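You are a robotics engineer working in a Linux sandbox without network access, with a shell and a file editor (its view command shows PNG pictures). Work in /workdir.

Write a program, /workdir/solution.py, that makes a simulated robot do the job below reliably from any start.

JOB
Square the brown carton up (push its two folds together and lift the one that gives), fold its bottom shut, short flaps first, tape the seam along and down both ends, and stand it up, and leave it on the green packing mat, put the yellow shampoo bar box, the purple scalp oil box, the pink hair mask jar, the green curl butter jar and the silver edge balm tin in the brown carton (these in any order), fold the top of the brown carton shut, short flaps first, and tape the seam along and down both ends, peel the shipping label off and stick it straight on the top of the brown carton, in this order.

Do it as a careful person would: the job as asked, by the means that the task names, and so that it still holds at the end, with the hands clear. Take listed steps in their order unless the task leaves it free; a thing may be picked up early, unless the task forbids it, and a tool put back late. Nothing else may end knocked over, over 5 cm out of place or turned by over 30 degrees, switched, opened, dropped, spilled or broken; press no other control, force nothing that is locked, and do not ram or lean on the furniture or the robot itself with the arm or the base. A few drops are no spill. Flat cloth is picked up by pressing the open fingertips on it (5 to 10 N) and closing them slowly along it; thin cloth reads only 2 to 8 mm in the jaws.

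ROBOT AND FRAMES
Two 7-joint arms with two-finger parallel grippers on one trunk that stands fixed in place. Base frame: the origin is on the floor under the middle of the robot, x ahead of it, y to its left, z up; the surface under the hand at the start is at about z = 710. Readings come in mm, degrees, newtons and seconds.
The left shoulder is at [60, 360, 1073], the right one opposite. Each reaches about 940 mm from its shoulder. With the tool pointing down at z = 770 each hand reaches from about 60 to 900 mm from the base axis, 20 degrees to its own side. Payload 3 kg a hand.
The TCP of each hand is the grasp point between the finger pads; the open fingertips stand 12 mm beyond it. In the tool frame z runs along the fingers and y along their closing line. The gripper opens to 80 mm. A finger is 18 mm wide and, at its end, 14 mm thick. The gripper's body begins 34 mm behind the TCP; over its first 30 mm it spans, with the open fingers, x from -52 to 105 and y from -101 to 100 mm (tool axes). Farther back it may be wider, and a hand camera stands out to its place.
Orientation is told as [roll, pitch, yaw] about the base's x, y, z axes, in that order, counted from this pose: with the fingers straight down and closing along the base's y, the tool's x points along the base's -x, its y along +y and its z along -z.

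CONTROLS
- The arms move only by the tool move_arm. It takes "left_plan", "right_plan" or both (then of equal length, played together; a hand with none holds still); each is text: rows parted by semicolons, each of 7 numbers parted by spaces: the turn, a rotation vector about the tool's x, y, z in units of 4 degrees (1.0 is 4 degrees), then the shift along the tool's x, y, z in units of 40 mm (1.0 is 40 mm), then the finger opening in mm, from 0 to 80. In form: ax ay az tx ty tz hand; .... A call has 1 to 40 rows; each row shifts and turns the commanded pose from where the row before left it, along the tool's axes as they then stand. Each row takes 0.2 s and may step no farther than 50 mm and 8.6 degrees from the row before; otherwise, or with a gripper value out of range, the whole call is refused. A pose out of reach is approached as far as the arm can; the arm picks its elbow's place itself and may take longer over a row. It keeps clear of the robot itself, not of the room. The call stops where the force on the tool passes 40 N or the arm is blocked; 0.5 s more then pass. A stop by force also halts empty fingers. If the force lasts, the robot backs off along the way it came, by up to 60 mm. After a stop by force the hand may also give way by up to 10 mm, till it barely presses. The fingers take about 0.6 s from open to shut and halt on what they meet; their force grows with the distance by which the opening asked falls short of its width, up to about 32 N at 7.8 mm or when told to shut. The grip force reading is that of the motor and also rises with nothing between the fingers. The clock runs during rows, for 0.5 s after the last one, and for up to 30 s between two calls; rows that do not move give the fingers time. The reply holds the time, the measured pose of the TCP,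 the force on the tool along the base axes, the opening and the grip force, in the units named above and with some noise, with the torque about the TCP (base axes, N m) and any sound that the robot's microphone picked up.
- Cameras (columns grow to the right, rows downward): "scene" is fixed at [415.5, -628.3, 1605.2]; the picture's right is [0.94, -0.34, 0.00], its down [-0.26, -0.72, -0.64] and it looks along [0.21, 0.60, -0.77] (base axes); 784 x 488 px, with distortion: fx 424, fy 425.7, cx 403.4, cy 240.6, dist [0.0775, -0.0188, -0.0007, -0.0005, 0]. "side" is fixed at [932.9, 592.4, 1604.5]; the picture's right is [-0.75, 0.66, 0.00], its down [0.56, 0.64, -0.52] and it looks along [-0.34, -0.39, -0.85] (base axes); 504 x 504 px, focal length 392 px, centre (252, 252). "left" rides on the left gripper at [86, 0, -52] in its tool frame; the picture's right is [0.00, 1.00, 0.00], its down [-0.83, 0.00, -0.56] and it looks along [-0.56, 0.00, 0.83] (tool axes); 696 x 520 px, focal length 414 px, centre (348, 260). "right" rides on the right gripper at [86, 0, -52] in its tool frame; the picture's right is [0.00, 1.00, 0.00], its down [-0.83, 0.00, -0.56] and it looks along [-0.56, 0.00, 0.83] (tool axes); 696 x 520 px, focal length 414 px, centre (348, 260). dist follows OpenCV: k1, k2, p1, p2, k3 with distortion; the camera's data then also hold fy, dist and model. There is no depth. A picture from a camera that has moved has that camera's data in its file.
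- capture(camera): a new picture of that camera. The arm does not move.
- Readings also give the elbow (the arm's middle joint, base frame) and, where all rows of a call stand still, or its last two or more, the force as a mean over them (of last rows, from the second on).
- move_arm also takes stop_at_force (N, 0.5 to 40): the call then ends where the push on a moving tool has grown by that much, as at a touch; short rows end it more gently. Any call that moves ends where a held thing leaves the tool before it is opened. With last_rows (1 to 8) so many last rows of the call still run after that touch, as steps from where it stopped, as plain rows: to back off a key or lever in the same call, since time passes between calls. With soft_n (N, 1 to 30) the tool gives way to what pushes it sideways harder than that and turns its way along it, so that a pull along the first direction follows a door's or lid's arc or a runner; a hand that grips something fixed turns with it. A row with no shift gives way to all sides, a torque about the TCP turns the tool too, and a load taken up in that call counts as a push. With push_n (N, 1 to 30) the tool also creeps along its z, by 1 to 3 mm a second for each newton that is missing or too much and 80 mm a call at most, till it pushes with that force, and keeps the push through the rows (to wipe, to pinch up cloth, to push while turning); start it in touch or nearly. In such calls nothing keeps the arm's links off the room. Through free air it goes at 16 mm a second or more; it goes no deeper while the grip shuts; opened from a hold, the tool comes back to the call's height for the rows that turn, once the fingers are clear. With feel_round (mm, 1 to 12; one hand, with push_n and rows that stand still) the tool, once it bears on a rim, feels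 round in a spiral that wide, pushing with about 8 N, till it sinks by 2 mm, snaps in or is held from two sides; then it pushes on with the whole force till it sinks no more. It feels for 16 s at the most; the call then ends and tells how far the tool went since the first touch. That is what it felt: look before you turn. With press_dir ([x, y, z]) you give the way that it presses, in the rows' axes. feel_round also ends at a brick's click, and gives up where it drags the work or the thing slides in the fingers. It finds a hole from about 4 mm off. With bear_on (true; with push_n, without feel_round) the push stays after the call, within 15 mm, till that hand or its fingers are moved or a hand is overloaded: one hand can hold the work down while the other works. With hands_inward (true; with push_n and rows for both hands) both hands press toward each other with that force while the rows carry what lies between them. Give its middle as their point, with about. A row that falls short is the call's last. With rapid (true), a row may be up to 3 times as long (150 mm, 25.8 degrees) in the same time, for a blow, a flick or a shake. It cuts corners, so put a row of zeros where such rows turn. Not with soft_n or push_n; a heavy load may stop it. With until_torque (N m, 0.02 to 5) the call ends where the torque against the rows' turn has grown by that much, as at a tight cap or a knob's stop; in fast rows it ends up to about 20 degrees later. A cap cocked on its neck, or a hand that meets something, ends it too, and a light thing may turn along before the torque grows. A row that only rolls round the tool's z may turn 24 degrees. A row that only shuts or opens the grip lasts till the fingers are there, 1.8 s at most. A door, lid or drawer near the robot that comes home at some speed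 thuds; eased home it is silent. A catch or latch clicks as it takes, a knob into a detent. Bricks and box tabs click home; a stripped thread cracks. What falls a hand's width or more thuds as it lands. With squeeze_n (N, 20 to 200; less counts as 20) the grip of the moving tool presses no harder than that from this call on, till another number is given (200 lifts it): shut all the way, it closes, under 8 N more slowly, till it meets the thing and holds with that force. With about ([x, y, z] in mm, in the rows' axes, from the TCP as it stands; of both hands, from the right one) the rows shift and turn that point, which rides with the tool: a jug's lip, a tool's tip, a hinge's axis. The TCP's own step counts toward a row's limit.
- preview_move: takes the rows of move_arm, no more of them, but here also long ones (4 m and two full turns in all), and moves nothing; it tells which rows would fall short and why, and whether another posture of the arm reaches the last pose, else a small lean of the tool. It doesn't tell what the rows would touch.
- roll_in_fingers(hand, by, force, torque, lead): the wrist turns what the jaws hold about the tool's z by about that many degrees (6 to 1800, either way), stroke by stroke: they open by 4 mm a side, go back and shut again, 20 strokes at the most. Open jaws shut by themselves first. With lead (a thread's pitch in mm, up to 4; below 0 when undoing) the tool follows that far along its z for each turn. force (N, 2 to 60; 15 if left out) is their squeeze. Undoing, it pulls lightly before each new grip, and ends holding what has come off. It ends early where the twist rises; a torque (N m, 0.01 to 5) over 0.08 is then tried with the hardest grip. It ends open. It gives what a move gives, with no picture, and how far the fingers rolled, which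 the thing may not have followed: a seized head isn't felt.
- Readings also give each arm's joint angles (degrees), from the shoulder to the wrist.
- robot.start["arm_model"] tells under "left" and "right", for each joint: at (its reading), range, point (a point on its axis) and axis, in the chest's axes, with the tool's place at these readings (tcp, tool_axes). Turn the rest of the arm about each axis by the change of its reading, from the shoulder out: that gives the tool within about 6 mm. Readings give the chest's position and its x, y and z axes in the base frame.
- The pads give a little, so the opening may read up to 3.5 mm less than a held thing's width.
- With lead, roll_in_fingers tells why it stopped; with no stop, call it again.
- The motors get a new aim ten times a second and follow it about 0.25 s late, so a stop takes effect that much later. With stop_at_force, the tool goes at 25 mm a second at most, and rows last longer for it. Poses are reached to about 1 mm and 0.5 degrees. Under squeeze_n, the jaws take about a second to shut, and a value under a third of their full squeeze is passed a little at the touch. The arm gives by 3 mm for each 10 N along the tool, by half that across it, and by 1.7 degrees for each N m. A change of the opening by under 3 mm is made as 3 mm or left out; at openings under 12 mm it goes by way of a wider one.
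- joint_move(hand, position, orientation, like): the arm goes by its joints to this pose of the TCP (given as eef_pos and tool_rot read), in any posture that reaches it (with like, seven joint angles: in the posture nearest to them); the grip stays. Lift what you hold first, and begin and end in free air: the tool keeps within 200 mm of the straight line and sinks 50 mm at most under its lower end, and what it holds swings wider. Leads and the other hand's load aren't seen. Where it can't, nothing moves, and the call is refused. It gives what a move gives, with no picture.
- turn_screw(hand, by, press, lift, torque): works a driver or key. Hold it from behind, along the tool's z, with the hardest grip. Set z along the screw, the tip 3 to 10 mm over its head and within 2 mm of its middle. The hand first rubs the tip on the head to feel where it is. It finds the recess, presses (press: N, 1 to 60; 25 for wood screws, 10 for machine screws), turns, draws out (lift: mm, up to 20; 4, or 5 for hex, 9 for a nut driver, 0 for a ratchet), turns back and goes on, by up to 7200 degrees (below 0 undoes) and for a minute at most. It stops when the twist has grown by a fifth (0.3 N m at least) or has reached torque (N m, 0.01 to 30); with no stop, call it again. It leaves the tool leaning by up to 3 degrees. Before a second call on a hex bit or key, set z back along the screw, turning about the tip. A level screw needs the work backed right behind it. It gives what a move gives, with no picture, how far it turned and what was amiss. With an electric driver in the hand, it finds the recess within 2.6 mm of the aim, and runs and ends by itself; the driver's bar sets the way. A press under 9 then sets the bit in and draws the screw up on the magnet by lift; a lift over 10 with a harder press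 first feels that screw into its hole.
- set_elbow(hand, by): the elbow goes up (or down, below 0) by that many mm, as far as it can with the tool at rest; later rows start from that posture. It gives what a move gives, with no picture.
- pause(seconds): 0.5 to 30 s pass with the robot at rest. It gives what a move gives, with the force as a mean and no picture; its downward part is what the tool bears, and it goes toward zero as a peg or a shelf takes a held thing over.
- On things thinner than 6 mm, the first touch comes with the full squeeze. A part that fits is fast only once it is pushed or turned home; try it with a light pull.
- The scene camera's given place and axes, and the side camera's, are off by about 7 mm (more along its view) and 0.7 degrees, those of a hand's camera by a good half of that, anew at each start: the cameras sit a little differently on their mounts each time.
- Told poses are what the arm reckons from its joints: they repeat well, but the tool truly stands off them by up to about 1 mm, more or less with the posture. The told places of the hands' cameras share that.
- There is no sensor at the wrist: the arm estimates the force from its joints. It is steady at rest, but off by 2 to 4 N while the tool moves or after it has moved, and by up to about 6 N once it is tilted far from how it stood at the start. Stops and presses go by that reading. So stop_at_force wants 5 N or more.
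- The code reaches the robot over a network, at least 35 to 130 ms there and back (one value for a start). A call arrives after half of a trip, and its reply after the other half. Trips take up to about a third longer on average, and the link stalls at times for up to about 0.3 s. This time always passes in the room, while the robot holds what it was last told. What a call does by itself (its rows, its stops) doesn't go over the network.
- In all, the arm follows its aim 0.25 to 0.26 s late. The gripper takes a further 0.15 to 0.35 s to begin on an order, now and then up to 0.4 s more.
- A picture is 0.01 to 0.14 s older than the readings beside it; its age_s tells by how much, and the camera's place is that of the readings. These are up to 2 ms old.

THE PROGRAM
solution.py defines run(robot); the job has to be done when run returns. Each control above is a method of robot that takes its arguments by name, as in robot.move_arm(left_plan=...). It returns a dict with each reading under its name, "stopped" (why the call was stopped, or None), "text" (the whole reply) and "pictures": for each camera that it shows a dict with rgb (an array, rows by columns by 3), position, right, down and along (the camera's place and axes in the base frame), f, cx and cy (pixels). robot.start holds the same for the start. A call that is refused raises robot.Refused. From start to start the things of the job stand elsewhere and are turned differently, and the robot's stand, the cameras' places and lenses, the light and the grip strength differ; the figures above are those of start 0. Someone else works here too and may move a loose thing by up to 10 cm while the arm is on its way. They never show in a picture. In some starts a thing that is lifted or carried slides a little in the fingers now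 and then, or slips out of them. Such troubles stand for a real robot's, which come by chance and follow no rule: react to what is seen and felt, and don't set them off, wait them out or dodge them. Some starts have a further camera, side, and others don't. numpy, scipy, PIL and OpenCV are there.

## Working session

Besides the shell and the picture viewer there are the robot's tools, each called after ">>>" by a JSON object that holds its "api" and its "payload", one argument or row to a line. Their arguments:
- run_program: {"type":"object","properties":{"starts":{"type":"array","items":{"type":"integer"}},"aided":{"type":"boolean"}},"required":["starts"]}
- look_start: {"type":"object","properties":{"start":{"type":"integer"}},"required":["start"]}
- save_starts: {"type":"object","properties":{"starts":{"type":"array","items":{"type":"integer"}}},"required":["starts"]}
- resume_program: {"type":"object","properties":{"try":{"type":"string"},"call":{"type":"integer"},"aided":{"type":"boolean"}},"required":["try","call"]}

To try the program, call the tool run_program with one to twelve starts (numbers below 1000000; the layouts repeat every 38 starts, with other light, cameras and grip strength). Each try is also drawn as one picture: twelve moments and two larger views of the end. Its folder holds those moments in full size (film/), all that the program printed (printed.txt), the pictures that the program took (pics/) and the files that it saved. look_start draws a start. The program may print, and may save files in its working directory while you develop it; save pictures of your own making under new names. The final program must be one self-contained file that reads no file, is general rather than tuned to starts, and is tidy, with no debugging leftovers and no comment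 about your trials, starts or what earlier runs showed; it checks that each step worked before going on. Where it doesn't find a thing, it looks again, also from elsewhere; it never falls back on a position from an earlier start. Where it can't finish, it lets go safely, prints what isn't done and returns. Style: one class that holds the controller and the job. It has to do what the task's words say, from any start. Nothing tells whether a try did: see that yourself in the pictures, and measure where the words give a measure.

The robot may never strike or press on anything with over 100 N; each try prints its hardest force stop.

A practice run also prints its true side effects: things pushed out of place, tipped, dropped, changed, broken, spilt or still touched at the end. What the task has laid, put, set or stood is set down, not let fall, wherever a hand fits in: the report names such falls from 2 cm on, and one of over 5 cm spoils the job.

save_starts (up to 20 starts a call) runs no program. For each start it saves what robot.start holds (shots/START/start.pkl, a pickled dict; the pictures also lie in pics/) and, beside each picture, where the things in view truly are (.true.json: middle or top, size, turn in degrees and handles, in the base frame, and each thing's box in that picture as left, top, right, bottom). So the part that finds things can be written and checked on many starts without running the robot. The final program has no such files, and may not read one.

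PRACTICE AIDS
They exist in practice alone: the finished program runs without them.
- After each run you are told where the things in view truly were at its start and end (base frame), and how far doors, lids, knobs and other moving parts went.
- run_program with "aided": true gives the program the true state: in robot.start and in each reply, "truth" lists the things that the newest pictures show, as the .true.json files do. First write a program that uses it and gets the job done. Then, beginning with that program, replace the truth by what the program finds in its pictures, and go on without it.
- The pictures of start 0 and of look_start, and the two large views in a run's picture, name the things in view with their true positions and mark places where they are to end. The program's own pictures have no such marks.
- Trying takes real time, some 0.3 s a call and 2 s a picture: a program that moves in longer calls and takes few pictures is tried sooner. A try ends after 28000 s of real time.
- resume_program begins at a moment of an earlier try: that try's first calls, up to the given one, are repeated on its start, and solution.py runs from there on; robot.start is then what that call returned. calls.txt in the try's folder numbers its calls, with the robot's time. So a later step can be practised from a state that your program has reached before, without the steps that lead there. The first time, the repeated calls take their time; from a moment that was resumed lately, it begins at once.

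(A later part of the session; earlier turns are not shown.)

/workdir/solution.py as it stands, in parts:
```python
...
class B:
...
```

>>> {"api": "resume_program", "payload": {
  "try": "011_start0",
  "call": 38,
  "aided": true
}}

```text
start 0: the program ran to its end; ended at 107 s after 49 calls; force stops 0; side effects: pk carton back is still touched; picture: runs/012_start0/film.png
truly, at the start (base frame, mm): brown carton middle [675.0, 123.0, 714.0], turned -85.0 degrees; green packing mat top [660.0, 55.0, 712.0], turned -90.0 degrees; yellow shampoo bar box middle [687.0, 489.0, 725.0], turned -23.0 degrees; brown carton inside top [631.0, 119.0, 790.0], turned -85.0 degrees; purple scalp oil box middle [729.0, 384.0, 727.0], turned -65.0 degrees; pink hair mask jar middle [592.0, 341.0, 731.0], turned 34.0 degrees; green curl butter jar middle [403.0, 332.0, 731.0], turned 111.0 degrees; silver edge balm tin middle [920.0, 211.0, 724.0], turned 70.0 degrees; shipping label middle [706.0, -417.0, 785.0], turned -95.0 degrees; brown carton back bottom flap middle [600.0, -34.0, 723.0], turned to 0.0 degrees (shut 90.0, open 0.0); brown carton right bottom flap middle [607.0, -64.0, 716.0], turned to -0.0 degrees (shut 90.0, open 0.0); brown carton back wall middle [689.0, -26.0, 723.0], turned to 178.0 degrees (shut 90.0, open 0.0); brown carton front bottom flap middle [586.0, 115.0, 714.0], turned to 0.0 degrees (shut 90.0, open 0.0); brown carton right wall middle [692.0, -56.0, 716.0], turned to 2.0 degrees (shut 90.0, open 0.0); brown carton left bottom flap middle [588.0, 146.0, 720.0], turned to 0.0 degrees (shut 90.0, open 0.0); red tape gun middle [620.0, -250.0, 739.0], turned 0.0 degrees
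truly, at the end (base frame, mm): brown carton middle [711.0, 149.0, 714.0], turned -59.0 degrees; green packing mat top [660.0, 55.0, 712.0], turned -90.0 degrees; yellow shampoo bar box middle [687.0, 489.0, 725.0], turned -23.0 degrees; brown carton inside top [672.0, 126.0, 790.0], turned -59.0 degrees; purple scalp oil box middle [729.0, 384.0, 727.0], turned -65.0 degrees; pink hair mask jar middle [592.0, 341.0, 731.0], turned 34.0 degrees; green curl butter jar middle [403.0, 332.0, 731.0], turned 111.0 degrees; silver edge balm tin middle [920.0, 211.0, 724.0], turned 70.0 degrees; shipping label middle [706.0, -417.0, 785.0], turned -95.0 degrees; brown carton back bottom flap middle [648.0, 90.0, 847.0], turned to 29.6 degrees (shut 90.0, open 0.0); brown carton back wall middle [720.0, 133.0, 866.0], turned to 97.1 degrees (shut 90.0, open 0.0); brown carton left wall middle [661.0, 233.0, 790.0], turned to 82.9 degrees (shut 90.0, open 0.0); brown carton left bottom flap middle [588.0, 189.0, 790.0], turned to 0.0 degrees (shut 90.0, open 0.0); brown carton back top flap middle [796.0, 179.0, 866.0], turned to 0.0 degrees (shut 90.0, open 0.0); brown carton left top flap middle [734.0, 276.0, 790.0], turned to 0.0 degrees (shut 90.0, open 0.0); brown carton right bottom flap middle [698.0, 5.0, 790.0], turned to -1.5 degrees (shut 90.0, open 0.0)
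truly, parts that move: brown carton back bottom flap turns from 90 (shut) to 0 (open) degrees: 0 at the start, 0 to 62.3 on the way, 29.6 at the end; brown carton right bottom flap turns from 90 (shut) to 0 (open) degrees: -0 at the start, -2.3 to -0 on the way, -1.5 at the end; brown carton back wall turns from 90 (shut) to 0 (open) degrees: 178 at the start, 45.3 to 178 on the way, 97.1 at the end; brown carton front bottom flap turns from 90 (shut) to 0 (open) degrees: 0 at the start, 0 to 0.3 on the way, 0.3 at the end; brown carton right wall turns from 90 (shut) to 0 (open) degrees: 2 at the start, 2 to 134.7 on the way, 85.5 at the end; brown carton left bottom flap turns from 90 (shut) to 0 (open) degrees: 0 at the start, 0 to 0 on the way, 0 at the end; brown carton left wall turns from 90 (shut) to 0 (open) degrees: 121 at the start, 82.9 to 134.7 on the way, 82.9 at the end; brown carton left top flap turns from 90 (shut) to 0 (open) degrees: 0 at the start, 0 to 0 on the way, 0 at the end
3.0 lebofl=0.0 letofl=0.0 lewa=87.0 ribofl=-0.0
go right [585.7  53.9 911. ] err [-53.6  -5.4  29. ] a0.2 F [-2.2, 0.5, -2.1] op 0.0 q [ 36  22   6 109  -3  49  38]  real 1.0 t 62.8
snap r0 real 1.2
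15 8.6 87.1 [-3.8, -1.2, 2.8] [2.0, 1.3, 4.0] [585.1, 55.0, 875.0]
30 23.1 87.0 [-3.4, -0.8, 5.2] [2.2, 1.4, 3.5] [588.6, 54.6, 864.2]
45 35.7 87.0 [-3.5, -2.8, 7.6] [2.5, 1.7, 3.6] [592.1, 54.8, 855.6]
   back 20 16.5
   back 0 14.9
snap r45 real 1.1
     C[680.0, 115.0, 714.0] y-83.0 t0 babofl=14.9 batofl=0.0 bawa=93.2 lebofl=0.0 letofl=0.0 lewa=86.8 ribofl=-0.0
45 35.3 86.9 [-2.4, -2.9, 8.4] [1.2, 0.7, 4.6] [592.4, 54.7, 856.0]
60 46.9 86.9 [-2.7, -2.1, 7.8] [2.0, 1.0, 3.9] [597.1, 55.5, 848.6]
75 57.4 86.8 [-3.5, -0.6, 7.1] [2.0, 1.6, 4.6] [604.3, 55.8, 842.5]
90 62.3 86.9 [-6.1, -2.5, 8.3] [2.4, 1.8, 3.5] [611.5, 56.7, 839.0]
   back 65 45.5
   back 40 29.6
   back 15 29.6
   back 0 29.6
snap r90 real 1.1
     C[686.0, 119.0, 714.0] y-79.0 t0 babofl=29.6 batofl=0.0 bawa=93.5 lebofl=0.0 letofl=0.0 lewa=86.5 ribofl=-0.5
45 33.7 86.5 [-0.7, -2.2, 1.6] [-0.1, 0.5, 4.2] [591.7, 54.4, 851.3]
60 42.0 86.5 [-2.4, -1.5, 3.9] [0.5, 1.8, 4.4] [597.5, 54.9, 844.0]
75 48.3 86.3 [-1.1, -2.3, 1.6] [0.6, 1.9, 3.8] [604.3, 55.4, 839.1]
90 52.4 86.1 [-3.1, -2.3, 2.2] [0.7, 2.6, 3.5] [612.9, 55.9, 835.3]
105 52.6 85.6 [-2.9, -2.6, 1.5] [0.8, 2.5, 2.8] [621.7, 56.1, 834.2]
110 51.4 85.5 [-0.9, -3.3, 2.3] [0.5, 2.9, 3.5] [624.4, 56.4, 834.2]
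   back 85 40.4
   back 60 29.6
   back 35 29.6
   back 10 29.6
   back 0 29.6
snap r110 real 1.1
     C[700.0, 134.0, 714.0] y-69.0 t0 babofl=29.6 batofl=0.0 bawa=95.0 lebofl=0.0 letofl=0.0 lewa=85.0 ribofl=-1.5
45 29.6 85.0 [0.0, 0.1, -1.2] [1.0, 0.9, 4.6] [592.0, 54.7, 850.4]
60 29.6 85.0 [-0.2, -1.5, -3.5] [0.8, 0.5, 4.1] [597.2, 54.3, 845.7]
75 33.5 84.8 [0.4, -0.2, 0.0] [1.5, 0.5, 3.9] [604.3, 54.7, 840.7]
90 37.3 84.4 [-2.5, -1.8, -0.3] [1.7, 1.5, 4.0] [612.5, 55.4, 837.1]
105 39.1 83.8 [-0.1, -2.1, 0.4] [2.3, 0.9, 3.0] [620.6, 56.4, 835.7]
120 40.1 83.6 [-2.0, -1.0, 0.1] [0.9, 2.9, 4.4] [629.2, 57.4, 836.7]
135 39.3 83.0 [-2.8, -1.8, -0.5] [1.5, 1.3, 3.9] [636.7, 58.3, 840.5]
   back 110 35.6
   back 85 29.6
   back 60 29.6
   back 35 29.6
   back 10 29.6
   back 0 29.6
snap r135 real 1.1
     C[711.0, 149.0, 714.0] y-59.0 t0 babofl=29.6 batofl=0.0 bawa=97.1 lebofl=0.0 letofl=0.0 lewa=82.9 ribofl=-1.5
snap c1 real 1.5
     C[711.0, 149.0, 714.0] y-59.0 t0 babofl=29.6 batofl=0.0 bawa=97.1 lebofl=0.0 letofl=0.0 lewa=82.9 ribofl=-1.5
```

```bash
cd /workdir; head -c 2500 $(ls -d runs/*|tail -1)/printed.txt
```

```text
go left [668.6 196.7 942. ] err [ 0.5 -0.3  0.5] a0.4 F [0.0, 1.5, -0.8] op 59.9 q [-10  25  27 108 -15  51 -60]  real 2.3 t 58.8
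go right [530.9  49.1 942. ] err [ 0.4 -0.6 -1.8] a0.2 F [0.5, -0.5, -1.9] op 0.0 q [ 36  22   6 110  -3  49  38]  real 2.3 t 58.8
go left [668.6 196.7 892. ] err [-0.3 -0.2  0.8] a0.4 F [0.4, 1.1, -0.1] op 59.9 q [-14  31  32 108 -22  47 -56]  real 1.8 t 60.2
go left [668.6 196.7 878.5] err [ 0.3 -0.7  2.5] a0.2 F [-0.1, 0.6, 4.1] op 60.2 q [-28  39  48 107 -38  51 -46]  real 1.4 t 62.0
     C[676.0, 112.0, 714.0] y-85.0 t0 babofl=0.0 batofl=0.0 bawa=93.0 lebofl=0.0 letofl=0.0 lewa=87.0 ribofl=-0.0
go right [585.7  53.9 911. ] err [-53.6  -5.4  29. ] a0.2 F [-2.2, 0.5, -2.1] op 0.0 q [ 36  22   6 109  -3  49  38]  real 1.0 t 62.8
snap r0 real 1.2
15 8.6 87.1 [-3.8, -1.2, 2.8] [2.0, 1.3, 4.0] [585.1, 55.0, 875.0]
30 23.1 87.0 [-3.4, -0.8, 5.2] [2.2, 1.4, 3.5] [588.6, 54.6, 864.2]
45 35.7 87.0 [-3.5, -2.8, 7.6] [2.5, 1.7, 3.6] [592.1, 54.8, 855.6]
   back 20 16.5
   back 0 14.9
snap r45 real 1.1
     C[680.0, 115.0, 714.0] y-83.0 t0 babofl=14.9 batofl=0.0 bawa=93.2 lebofl=0.0 letofl=0.0 lewa=86.8 ribofl=-0.0
45 35.3 86.9 [-2.4, -2.9, 8.4] [1.2, 0.7, 4.6] [592.4, 54.7, 856.0]
60 46.9 86.9 [-2.7, -2.1, 7.8] [2.0, 1.0, 3.9] [597.1, 55.5, 848.6]
75 57.4 86.8 [-3.5, -0.6, 7.1] [2.0, 1.6, 4.6] [604.3, 55.8, 842.5]
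90 62.3 86.9 [-6.1, -2.5, 8.3] [2.4, 1.8, 3.5] [611.5, 56.7, 839.0]
   back 65 45.5
   back 40 29.6
   back 15 29.6
   back 0 29.6
snap r90 real 1.1
     C[686.0, 119.0, 714.0] y-79.0 t0 babofl=29.6 batofl=0.0 bawa=93.5 lebofl=0.0 letofl=0.0 lewa=86.5 ribofl=-0.5
45 33.7 86.5 [-0.7, -2.2, 1.6] [-0.1, 0.5, 4.2] [591.7, 54.4, 851.3]
60 42.0 86.5 [-2.4, -1.5, 3.9] [0.5, 1.8, 4.4] [597.5, 54.9, 844.0]
75 48.3 86.3 [-1.1, -2.3, 1.6] [0.6, 1.9, 3.8] [604.3, 55.4, 839.1]
90 52.4 86.1 [-3.1, -2.3, 2.2] [0.7, 2.6, 3.5] [612.9, 55.9, 835.3]
105 52.6 85.6 [-2.9, -2.6, 1.5] [0.8, 2.5, 2.8] [621.7, 56.1, 834.2]
110 51.4 85.5 [-0.9, -3.3, 2.3] [0.5, 2.9, 3.5] [624.4, 56.4, 834.2]
   back 85 40.4
   back 60 29.6
   back 35 29.6
   back 10 29.6
   back 0 29.6
snap r110 real 1.1
     C[700.0, 134.0, 714.0] y-69.0 t0 babofl=29.6 batofl=0.0 bawa=95.0 lebofl=0.0 letofl=0.0 lewa=85.0 ribofl=-1.5
45 29.6 85.0 [0.0, 0.1, -1.2] [1.0, 0.9, 4.6] [592.0, 54.7, 850.4]
60 29.6 85.0 [-0.2, -1.5, -3.5] [0.8, 0.5, 4.1] [597.2, 54.3, 845.7]
75 33.5 84.8 [0.4, -0.2, 0.0] [1.5, 0.5, 3.9] [604.3, 54.7, 840.7]
90 37.3 84.4 [-2.5, -1.8, -0.3] [1.7, 1.5, 4.0] [612
```

```bash
cd /workdir
cat > dev/motion.py <<'EOF'
import numpy as np
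import cv2
from scipy.spatial.transform import Rotation

HANDS = ('left', 'right')
DOWN = np.diag([-1.0, 1.0, -1.0, 1.0])


def turn(axis, degrees):
    T = np.eye(4)
    T[:3, :3] = Rotation.from_euler(axis, degrees, degrees=True).as_matrix()
    return T


def shift(x, y, z):
    T = np.eye(4)
    T[:3, 3] = x, y, z
    return T


def rx(a): return turn('x', a)
def ry(a): return turn('y', a)
def rz(a): return turn('z', a)
inv = np.linalg.inv


def sind(a): return np.sin(np.radians(a))
def cosd(a): return np.cos(np.radians(a))


def angle_between(A, B):
    return np.degrees(Rotation.from_matrix(A[:3, :3].T @ B[:3, :3]).magnitude())


def blend(A, B, t):
    T = shift(*(A[:3, 3] * (1 - t) + B[:3, 3] * t))
    T[:3, :3] = A[:3, :3] @ Rotation.from_rotvec(t * Rotation.from_matrix(A[:3, :3].T @ B[:3, :3]).as_rotvec()).as_matrix()
    return T


class Base:
    def __init__(self, robot):
        self.robot = robot
        self.now = robot.start
        self.aim = {h: self.tool(h) for h in HANDS}
        self.jaws = {h: float(np.clip(round(self.now[h + '_opening']), 0, 80)) for h in HANDS}

    def tool(self, hand):
        roll, pitch, yaw = self.now[hand + '_tool_rot']
        return shift(*self.now[hand + '_eef_pos']) @ rz(yaw) @ ry(pitch) @ rx(roll) @ DOWN

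    def force(self, hand):
        return np.array(self.now[hand + '_force'])

    def move(self, left=None, right=None, jaws=None, step=45.0, swing=8.0, rest=0, **options):
        paths = {h: [p] if isinstance(p, np.ndarray) else list(p) for h, p in zip(HANDS, (left, right)) if p is not None}
        self.jaws.update(jaws or {})
        for h in jaws or {}:
            paths.setdefault(h, [self.aim[h]])
        legs = max(len(p) for p in paths.values())
        poses = {h: [self.aim[h]] for h in paths}
        for k in range(legs):
            ends = {h: (poses[h][-1], p[min(k, len(p) - 1)]) for h, p in paths.items()}
            n = int(np.ceil(max(max(np.linalg.norm(a[:3, 3] - b[:3, 3]) / step, angle_between(a, b) / swing, 0.5) for a, b in ends.values())))
            for h, (a, b) in ends.items():
                poses[h] += [blend(a, b, (i + 1) / n) for i in range(n)]
        for p in poses.values():
            p += [p[-1]] * rest
        count = len(next(iter(poses.values()))) - 1
        for first in range(0, count, 40):
            last = min(first + 40, count)
            plans = {h + '_plan': '; '.join(self.row(p[i], p[i + 1], self.jaws[h]) for i in range(first, last)) for h, p in poses.items()}
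            self.now = self.robot.move_arm(**plans, **options)
            short = False
            for h, p in poses.items():
                gap = np.linalg.norm(self.tool(h)[:3, 3] - p[last][:3, 3])
                lost = self.now['stopped'] or gap > 3 + 0.5 * np.linalg.norm(self.force(h)) or 'short' in self.now['text']
                self.aim[h] = self.tool(h) if lost else p[last]
                short = short or bool(lost)
            if short:
                return False
        return True

    @staticmethod
    def row(a, b, opening):
        d = inv(a) @ b
        values = np.r_[np.degrees(Rotation.from_matrix(d[:3, :3]).as_rotvec()) / 4, d[:3, 3] / 40, opening]
        return ' '.join('%.6f' % v for v in values)
EOF
cat > dev/dbg.py <<'EOF'

import pickle, time
class Dbg:
    def thing(s, name):
        for t in s.now.get('truth') or []:
            if t['name'] == name: return t
    def tr(s, pre=''):
        out = []
        for t in s.now.get('truth') or []:
            n = t['name']
            if n == 'brown carton': out.append('C%s y%s t%s' % (t['centre'], t['yaw'], t['tilt']))
            elif 'now' in t: out.append(''.join(w[0] for w in n.split()[2:]).replace('f', 'F', 0) + '=%.1f' % t['now'])
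            elif n == 'red tape gun': out.append('G%s y%s t%s' % (t['centre'], t['yaw'], t['tilt']))
            elif n == 'shipping label' and getattr(s, 'showlabel', 0): out.append('L%s y%s t%s %s' % (t['centre'], t['yaw'], t['tilt'], t['foot_top_z']))
        print('   T', pre, ' '.join(sorted(out)))
    def st(s, pre='', hands=HANDS, q=False):
        o = []
        for h in hands:
            M = s.tool(h)
            o.append('%s %s e%s F%s op%.1f' % (h[0].upper(), np.round(M[:3, 3]).astype(int), np.round(M[:3, 3] - s.aim[h][:3, 3], 1), np.round(s.force(h), 1), s.now[h + '_opening']) + (' q%s' % np.round(s.now[h + '_joint angles']).astype(int) if q else ''))
        extra = [l for l in s.now['text'].split('\n') if not any(l.startswith(k) for k in ('left_', 'right_', 'time', 'chest', 'left joints', 'right joints', 'stops so'))]
        print(pre, 't%.0f' % s.now['time_s'], ' | '.join(o).replace('  ', ' '), ' '.join(extra)[:260])
    def snap(s, cam, name):
        s.now = r = s.robot.capture(camera=cam)
        p = r['pictures'][cam]
        cv2.imwrite(name + '.png', np.asarray(p['rgb'])[:, :, ::-1])
        pickle.dump({'pic': {k: p[k] for k in p}, 'truth': r.get('truth')}, open(name + '.pkl', 'wb'))
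    def eye(s, eye, at, yaw):
        a = np.array(at, float) - eye; a /= np.linalg.norm(a)
        r = rz(yaw)[:3, 1]; r = r - a * (r @ a); r /= np.linalg.norm(r)
        T = shift(*eye); T[:3, :3] = np.array([r, np.cross(a, r), a]).T
        Cm = shift(86, 0, -52); Cm[:3, :3] = np.array([[0, 1, 0], [-0.8271, 0, -0.5621], [-0.5621, 0, 0.8271]]).T
        return T @ inv(Cm)
EOF
cat > dev/e10.py <<'EOF'
class X(Base, Dbg): pass
def run(robot):
    b = X(robot)
    C = shift(676, 112, 712) @ rz(5)
    b.move(shift(0, 40, 60) @ b.aim['left'], shift(0, -20, 60) @ b.aim['right'])
    G = shift(620, -250, 739)
    grip = shift(-42, -17, 0) @ DOWN
    b.move(shift(0, 0, 160) @ b.aim['left'], G @ shift(0, 0, 130) @ grip, jaws={'left': 70, 'right': 44})
    b.move(C @ shift(0, -60, 200) @ rx(-20) @ rz(-90) @ DOWN, G @ grip); b.st('at handle')
    b.move(right=G @ grip, rest=3); b.st('still')
    b.move(jaws={'right': 0}, rest=4); b.st('shut'); print(b.now['right_grasp_force'], b.now['right_moment'])
    b.move(right=G @ shift(0, 0, 50) @ grip, step=15, rest=4); b.st('lift'); print(b.now['right_moment']); b.tr()
    b.snap('right', 'r0'); b.tr()
    b.move(C @ shift(0, -60, 157 + 14.3 - 7) @ rx(-20) @ rz(-90) @ DOWN, step=10); b.st('hold')
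    roller = shift(142, -52, 0)
    def gun(x, gap, phi):
        return C @ shift(x, -108.5 - 12 - gap, 78) @ rz(90 - phi) @ inv(roller) @ grip
    b.move(right=[shift(-100, 0, 0) @ b.aim['right'], gun(-45, 30, 10)], step=25); b.st('near', q=True); b.tr()
    b.snap('scene', 'c0')
    for gap in (8, 4, 2, 0, -2, -4, -6, -8, -10):
        b.move(right=gun(-45, gap, 10), step=10); b.st('gap %d' % gap, ['right']); print(b.now['right_moment'])
    b.tr(); b.snap('scene', 'c1')
    for x in (-30, -10, 10, 30):
        b.move(right=gun(x, -10, 10), step=5); b.st('x %d' % x, ['right']); print(b.now['right_moment']); b.tr()
    b.snap('scene', 'c2')
    for gap in (0, 15, 40):
        b.move(right=gun(30 + gap, gap, 10), step=5); b.st('away %d' % gap, ['right']); print(b.now['right_moment']); b.tr()
    b.snap('scene', 'c3'); b.snap('right', 'r3'); b.snap('side', 's3')
    print([t for t in b.now['truth'] if 'tape' in t['name']])
EOF
cat dev/motion.py dev/dbg.py dev/e10.py > solution.py
```

```text
(no output)
```

>>> {"api": "resume_program", "payload": {
  "try": "011_start0",
  "call": 38,
  "aided": true
}}

```text
start 0: the program ran to its end; ended at 91 s after 31 calls; force stops 0; side effects: pk carton back is still touched; pk gun is still touched; picture: runs/013_start0/film.png
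truly, at the start (base frame, mm): brown carton middle [675.0, 123.0, 714.0], turned -85.0 degrees; green packing mat top [660.0, 55.0, 712.0], turned -90.0 degrees; yellow shampoo bar box middle [687.0, 489.0, 725.0], turned -23.0 degrees; brown carton inside top [631.0, 119.0, 790.0], turned -85.0 degrees; purple scalp oil box middle [729.0, 384.0, 727.0], turned -65.0 degrees; pink hair mask jar middle [592.0, 341.0, 731.0], turned 34.0 degrees; green curl butter jar middle [403.0, 332.0, 731.0], turned 111.0 degrees; silver edge balm tin middle [920.0, 211.0, 724.0], turned 70.0 degrees; shipping label middle [706.0, -417.0, 785.0], turned -95.0 degrees; brown carton back bottom flap middle [600.0, -34.0, 723.0], turned to 0.0 degrees (shut 90.0, open 0.0); brown carton right bottom flap middle [607.0, -64.0, 716.0], turned to -0.0 degrees (shut 90.0, open 0.0); brown carton back wall middle [689.0, -26.0, 723.0], turned to 178.0 degrees (shut 90.0, open 0.0); brown carton front bottom flap middle [586.0, 115.0, 714.0], turned to 0.0 degrees (shut 90.0, open 0.0); brown carton right wall middle [692.0, -56.0, 716.0], turned to 2.0 degrees (shut 90.0, open 0.0); brown carton left bottom flap middle [588.0, 146.0, 720.0], turned to 0.0 degrees (shut 90.0, open 0.0); red tape gun middle [620.0, -250.0, 739.0], turned 0.0 degrees
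truly, at the end (base frame, mm): brown carton middle [675.0, 134.0, 714.0], turned -85.0 degrees; yellow shampoo bar box middle [687.0, 489.0, 725.0], turned -23.0 degrees; purple scalp oil box middle [729.0, 384.0, 727.0], turned -65.0 degrees; pink hair mask jar middle [592.0, 341.0, 731.0], turned 34.0 degrees; green curl butter jar middle [403.0, 332.0, 731.0], turned 111.0 degrees; silver edge balm tin middle [920.0, 211.0, 724.0], turned 70.0 degrees; shipping label middle [706.0, -417.0, 785.0], turned -95.0 degrees; brown carton back wall middle [677.0, 103.0, 864.0], turned to 102.1 degrees (shut 90.0, open 0.0); red tape gun middle [696.0, -181.0, 789.0], turned 85.0 degrees; brown carton right wall middle [685.0, 12.0, 789.0], turned to 77.9 degrees (shut 90.0, open 0.0); brown carton back top flap middle [766.0, 110.0, 864.0], turned to 0.0 degrees (shut 90.0, open 0.0); brown carton back bottom flap middle [589.0, 96.0, 864.0], turned to 0.0 degrees (shut 90.0, open 0.0); brown carton right top flap middle [769.0, 19.0, 788.0], turned to -0.0 degrees (shut 90.0, open 0.0); brown carton left wall middle [667.0, 225.0, 789.0], turned to 77.9 degrees (shut 90.0, open 0.0); label feeder middle [731.0, -419.0, 747.0], turned -95.0 degrees; brown carton front top flap middle [763.0, 142.0, 714.0], turned to 0.1 degrees (shut 90.0, open 0.0)
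truly, parts that move: brown carton back bottom flap turns from 90 (shut) to 0 (open) degrees: 0 at the start, 0 to 0 on the way, 0 at the end; brown carton right bottom flap turns from 90 (shut) to 0 (open) degrees: -0 at the start, -0 to -0 on the way, -0 at the end; brown carton back wall turns from 90 (shut) to 0 (open) degrees: 178 at the start, 93 to 178 on the way, 102.1 at the end; brown carton front bottom flap turns from 90 (shut) to 0 (open) degrees: 0 at the start, 0 to 0.1 on the way, 0.1 at the end; brown carton right wall turns from 90 (shut) to 0 (open) degrees: 2 at the start, 2 to 87 on the way, 77.9 at the end; brown carton left bottom flap turns from 90 (shut) to 0 (open) degrees: 0 at the start, 0 to 0 on the way, 0 at the end; brown carton left wall turns from 90 (shut) to 0 (open) degrees: 87 at the start, 77.9 to 87 on the way, 77.9 at the end; brown carton left top flap turns from 90 (shut) to 0 (open) degrees: 0 at the start, 0 to 0 on the way, 0 at the end
0.1]
gap 0 t75 R [ 592 -194 790] e[ 1. -2.2 -0.1] F[-0.9 -3.7 -4.9] op21.8 
[-0.1, -0.24, -0.23]
gap -2 t76 R [ 591 -194 790] e[ 0.7 -3.4 -0.2] F[-0.6 -6.1 -4.9] op21.8 
[-0.06, -0.22, -0.34]
gap -4 t76 R [ 591 -193 790] e[ 0.5 -4.4 0.3] F[ 0.2 -8.8 -4.4] op21.8 
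[-0.07, -0.09, -0.44]
gap -6 t77 R [ 591 -191 790] e[ 1.2 -5.1 -0.5] F[ -1.4 -10.4 -5.7] op21.8 
[-0.12, -0.21, -0.55]
gap -8 t78 R [ 592 -189 790] e[ 1.4 -5. -0.2] F[-0.2 -8.9 -5.9] op21.8 
[-0.24, -0.12, -0.51]
gap -10 t79 R [ 591 -185 790] e[ 1. -2.8 -0.2] F[-1.1 -3.7 -7.2] op21.8 
[-0.38, -0.22, -0.29]
   T  C[676.0, 131.0, 714.0] y-86.0 t0 G[578.0, -144.0, 789.0] y84.0 t1 bbf=0.0 btf=0.0 bw=99.9 ftf=0.1 lw=80.1 rbf=-0.0 rtf=-0.0 rw=80.1
x -30 t80 R [ 606 -184 790] e[ 0.8 -3.4 -0.3] F[-0.2 -6.8 -5.6] op21.8 
[-0.22, -0.06, -0.24]
   T  C[675.0, 132.0, 714.0] y-86.0 t0 G[592.0, -143.0, 788.0] y85.0 t1 bbf=0.0 btf=0.0 bw=100.7 ftf=0.1 lw=79.3 rbf=-0.0 rtf=-0.0 rw=79.3
x -10 t82 R [ 625 -182 789] e[ 0.6 -2.8 -0.8] F[-0.8 -5.8 -5.8] op21.8 
[-0.34, -0.21, -0.29]
   T  C[675.0, 133.0, 714.0] y-86.0 t0 G[612.0, -141.0, 788.0] y85.0 t1 bbf=0.0 btf=0.0 bw=101.0 ftf=0.1 lw=79.0 rbf=-0.0 rtf=-0.0 rw=79.0
x 10 t83 R [ 645 -180 789] e[ 0.3 -2.7 -1. ] F[-1.5 -3.3 -5.5] op21.8 
[-0.69, -0.22, -0.31]
   T  C[675.0, 134.0, 714.0] y-85.0 t0 G[632.0, -139.0, 788.0] y85.0 t1 bbf=0.0 btf=0.0 bw=101.3 ftf=0.1 lw=78.7 rbf=-0.0 rtf=-0.0 rw=78.7
x 30 t85 R [ 665 -178 789] e[ 0.1 -2.7 -1. ] F[-2.6 -5.1 -7.5] op21.8 
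[-0.45, -0.22, -0.07]
   T  C[675.0, 134.0, 714.0] y-85.0 t0 G[652.0, -138.0, 788.0] y85.0 t1 bbf=0.0 btf=0.0 bw=101.5 ftf=0.1 lw=78.5 rbf=-0.0 rtf=-0.0 rw=78.5
away 0 t86 R [ 666 -186 791] e[0.6 0.2 0.7] F[-0.5 -1.7 -6.1] op21.8 
[-0.16, 0.0, 0.02]
   T  C[675.0, 134.0, 714.0] y-85.0 t0 G[652.0, -145.0, 790.0] y85.0 t1 bbf=0.0 btf=0.0 bw=102.0 fbf=0.1 ftf=0.1 lw=78.0 rtf=-0.0 rw=78.0
away 15 t88 R [ 683 -199 790] e[1.1 0.6 0.2] F[ 1.2 0.6 -4.4] op21.8 
[-0.37, 0.06, -0.06]
   T  C[675.0, 134.0, 714.0] y-85.0 t0 G[669.0, -158.0, 789.0] y85.0 t1 bbf=0.0 btf=0.0 bw=102.1 fbf=0.1 ftf=0.1 lw=77.9 rtf=-0.0 rw=77.9
away 40 t90 R [ 710 -221 790] e[0.8 0.7 0.5] F[ 0.  1.2 -5.4] op21.8 
[-0.41, -0.01, -0.08]
   T  C[675.0, 134.0, 714.0] y-85.0 t0 G[696.0, -181.0, 789.0] y85.0 t1 bbf=0.0 btf=0.0 bw=102.1 ftf=0.1 lw=77.9 rtf=-0.0 rw=77.9
[{'name': 'red tape gun', 'centre': [696.0, -181.0, 789.0], 'size': [307.0, 125.0, 58.0], 'yaw': 85.0, 'tilt': 1, 'foot_top_z': [758.0, 821.0], 'handles': [[706.0, -275.0, 791.0]]}]
```

```bash
cd /workdir; R=$(ls -d runs/*|tail -1); head -c 2000 $R/printed.txt; python3 - <<EOF
from PIL import Image
W=Image.new('RGB',(1440,1200))
for i in range(4): W.paste(Image.open('$R/c%d.png'%i).crop((300,140,540,340)).resize((720,600),Image.LANCZOS),((i%2)*720,(i//2)*600))
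W.save('v/a.png')
EOF
```

```text
at handle t60 L [682 52 911] e[ 1.3 -0.3 -1.4] F[ 0.8 1.6 -0.3] op70.0 | R [ 580 -267 740] e[ 1.9 -0.3 0.7] F[ 0.  0.5 -1.2] op44.0 
still t61 L [682 52 911] e[ 0.5 0.2 -1.2] F[0.6 0. 0.3] op70.0 | R [ 579 -268 739] e[ 1.4 -1.  0.4] F[-0.9 0.3 -2.1] op44.0 
shut t64 L [682 52 911] e[ 0.5 -0. -1.2] F[0.4 0.2 0.3] op70.0 | R [ 579 -268 740] e[ 1.4 -1.  0.5] F[-1.  0.3 -1.7] op21.8 
31.7 [0.0, 0.06, -0.02]
lift t66 L [682 52 911] e[ 0.5 -0. -1.2] F[ 0.3 -0.1 0. ] op70.0 | R [ 579 -268 790] e[ 0.8 -0.7 0.5] F[ 1.1 -0.8 -5. ] op21.8 
[0.11, 0.43, -0.07]
   T  C[676.0, 112.0, 714.0] y-85.0 t0 G[619.0, -251.0, 789.0] y0.0 t0 bbf=0.0 btf=0.0 bw=93.0 lbf=0.0 ltf=0.0 lw=87.0 rbf=-0.0 rtf=-0.0 rw=87.0
   T  C[676.0, 112.0, 714.0] y-85.0 t0 G[619.0, -251.0, 789.0] y0.0 t0 bbf=0.0 btf=0.0 bw=93.0 lbf=0.0 ltf=0.0 lw=87.0 rbf=-0.0 rtf=-0.0 rw=87.0
hold t67 L [682 50 883] e[ 1.1 -1.7 6.7] F[-1.  1. 14.1] op70.0 | R [ 579 -268 790] e[ 0.6 -0.8 0.7] F[ 0.9 -1. -4.3] op21.8 
near t71 L [682 50 883] e[ 1.2 -1.8 6.7] F[-0.6 0.7 14.5] op70.0 q[ -2 39 29 101  1 35 -66] | R [ 594 -223 790] e[ 0.3 -1.  0.3] F[-2.2 -0.2 -5. ] op21.8 q[ 3 30 10 126 -12 26 -62] 
   T  C[676.0, 112.0, 714.0] y-85.0 t0 G[580.0, -182.0, 789.0] y85.0 t0 bbf=0.0 btf=0.0 bw=93.7 fbf=0.0 ftf=0.1 lw=86.3 rbf=-0.0 rtf=-0.0 rw=86.3
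gap 8 t72 R [ 593 -201 791] e[ 1.1 -1.  0.7] F[-0.2 -0.3 -7. ] op21.8 
[-0.16, -0.18, -0.05]
gap 4 t73 R [ 592 -197 790] e[ 0.8 -0.6 0.2] F[-1.3 -0.8 -6.3] op21.8 
[-0.17, -0.25, -0.07]
gap 2 t74 R [ 592 -195 790] e[ 0.7 -1.  0.2] F[-0.8 -1.8 -5.9] op21.8 
[-0.06, -0.24, -0.1]
gap 0 t75 R [ 592 -194 790] e[ 1. -2.2 -0.1] F[-0.9 -3.7 -4.9] op21.8 
[-0.1, -0.24, -0.23]
gap -2 t76 R [ 591 -194 790] e[ 0.7 -3.4 -0.2] F[-0.6 -6.1 -4.9] op21.8 
[-0.06, -0.22, -0.34]
gap -4 t76 R [ 591 -193 790] e[ 0.5 -4.4 0.3] F[ 0.2 -8.8 -4.4] op21.8 
[-0.07, -0.09, -0.44]
gap -6 t77 R [ 591 -191 790] e[ 1.2 -5.1 -0.5] F[ -1.4 -10.4 -5.7] op21.8 
[-0.12, -0.21, -0.55]
gap -8 t78 R [ 592 -189 790] e[ 1.4 -5. -0.2]
```

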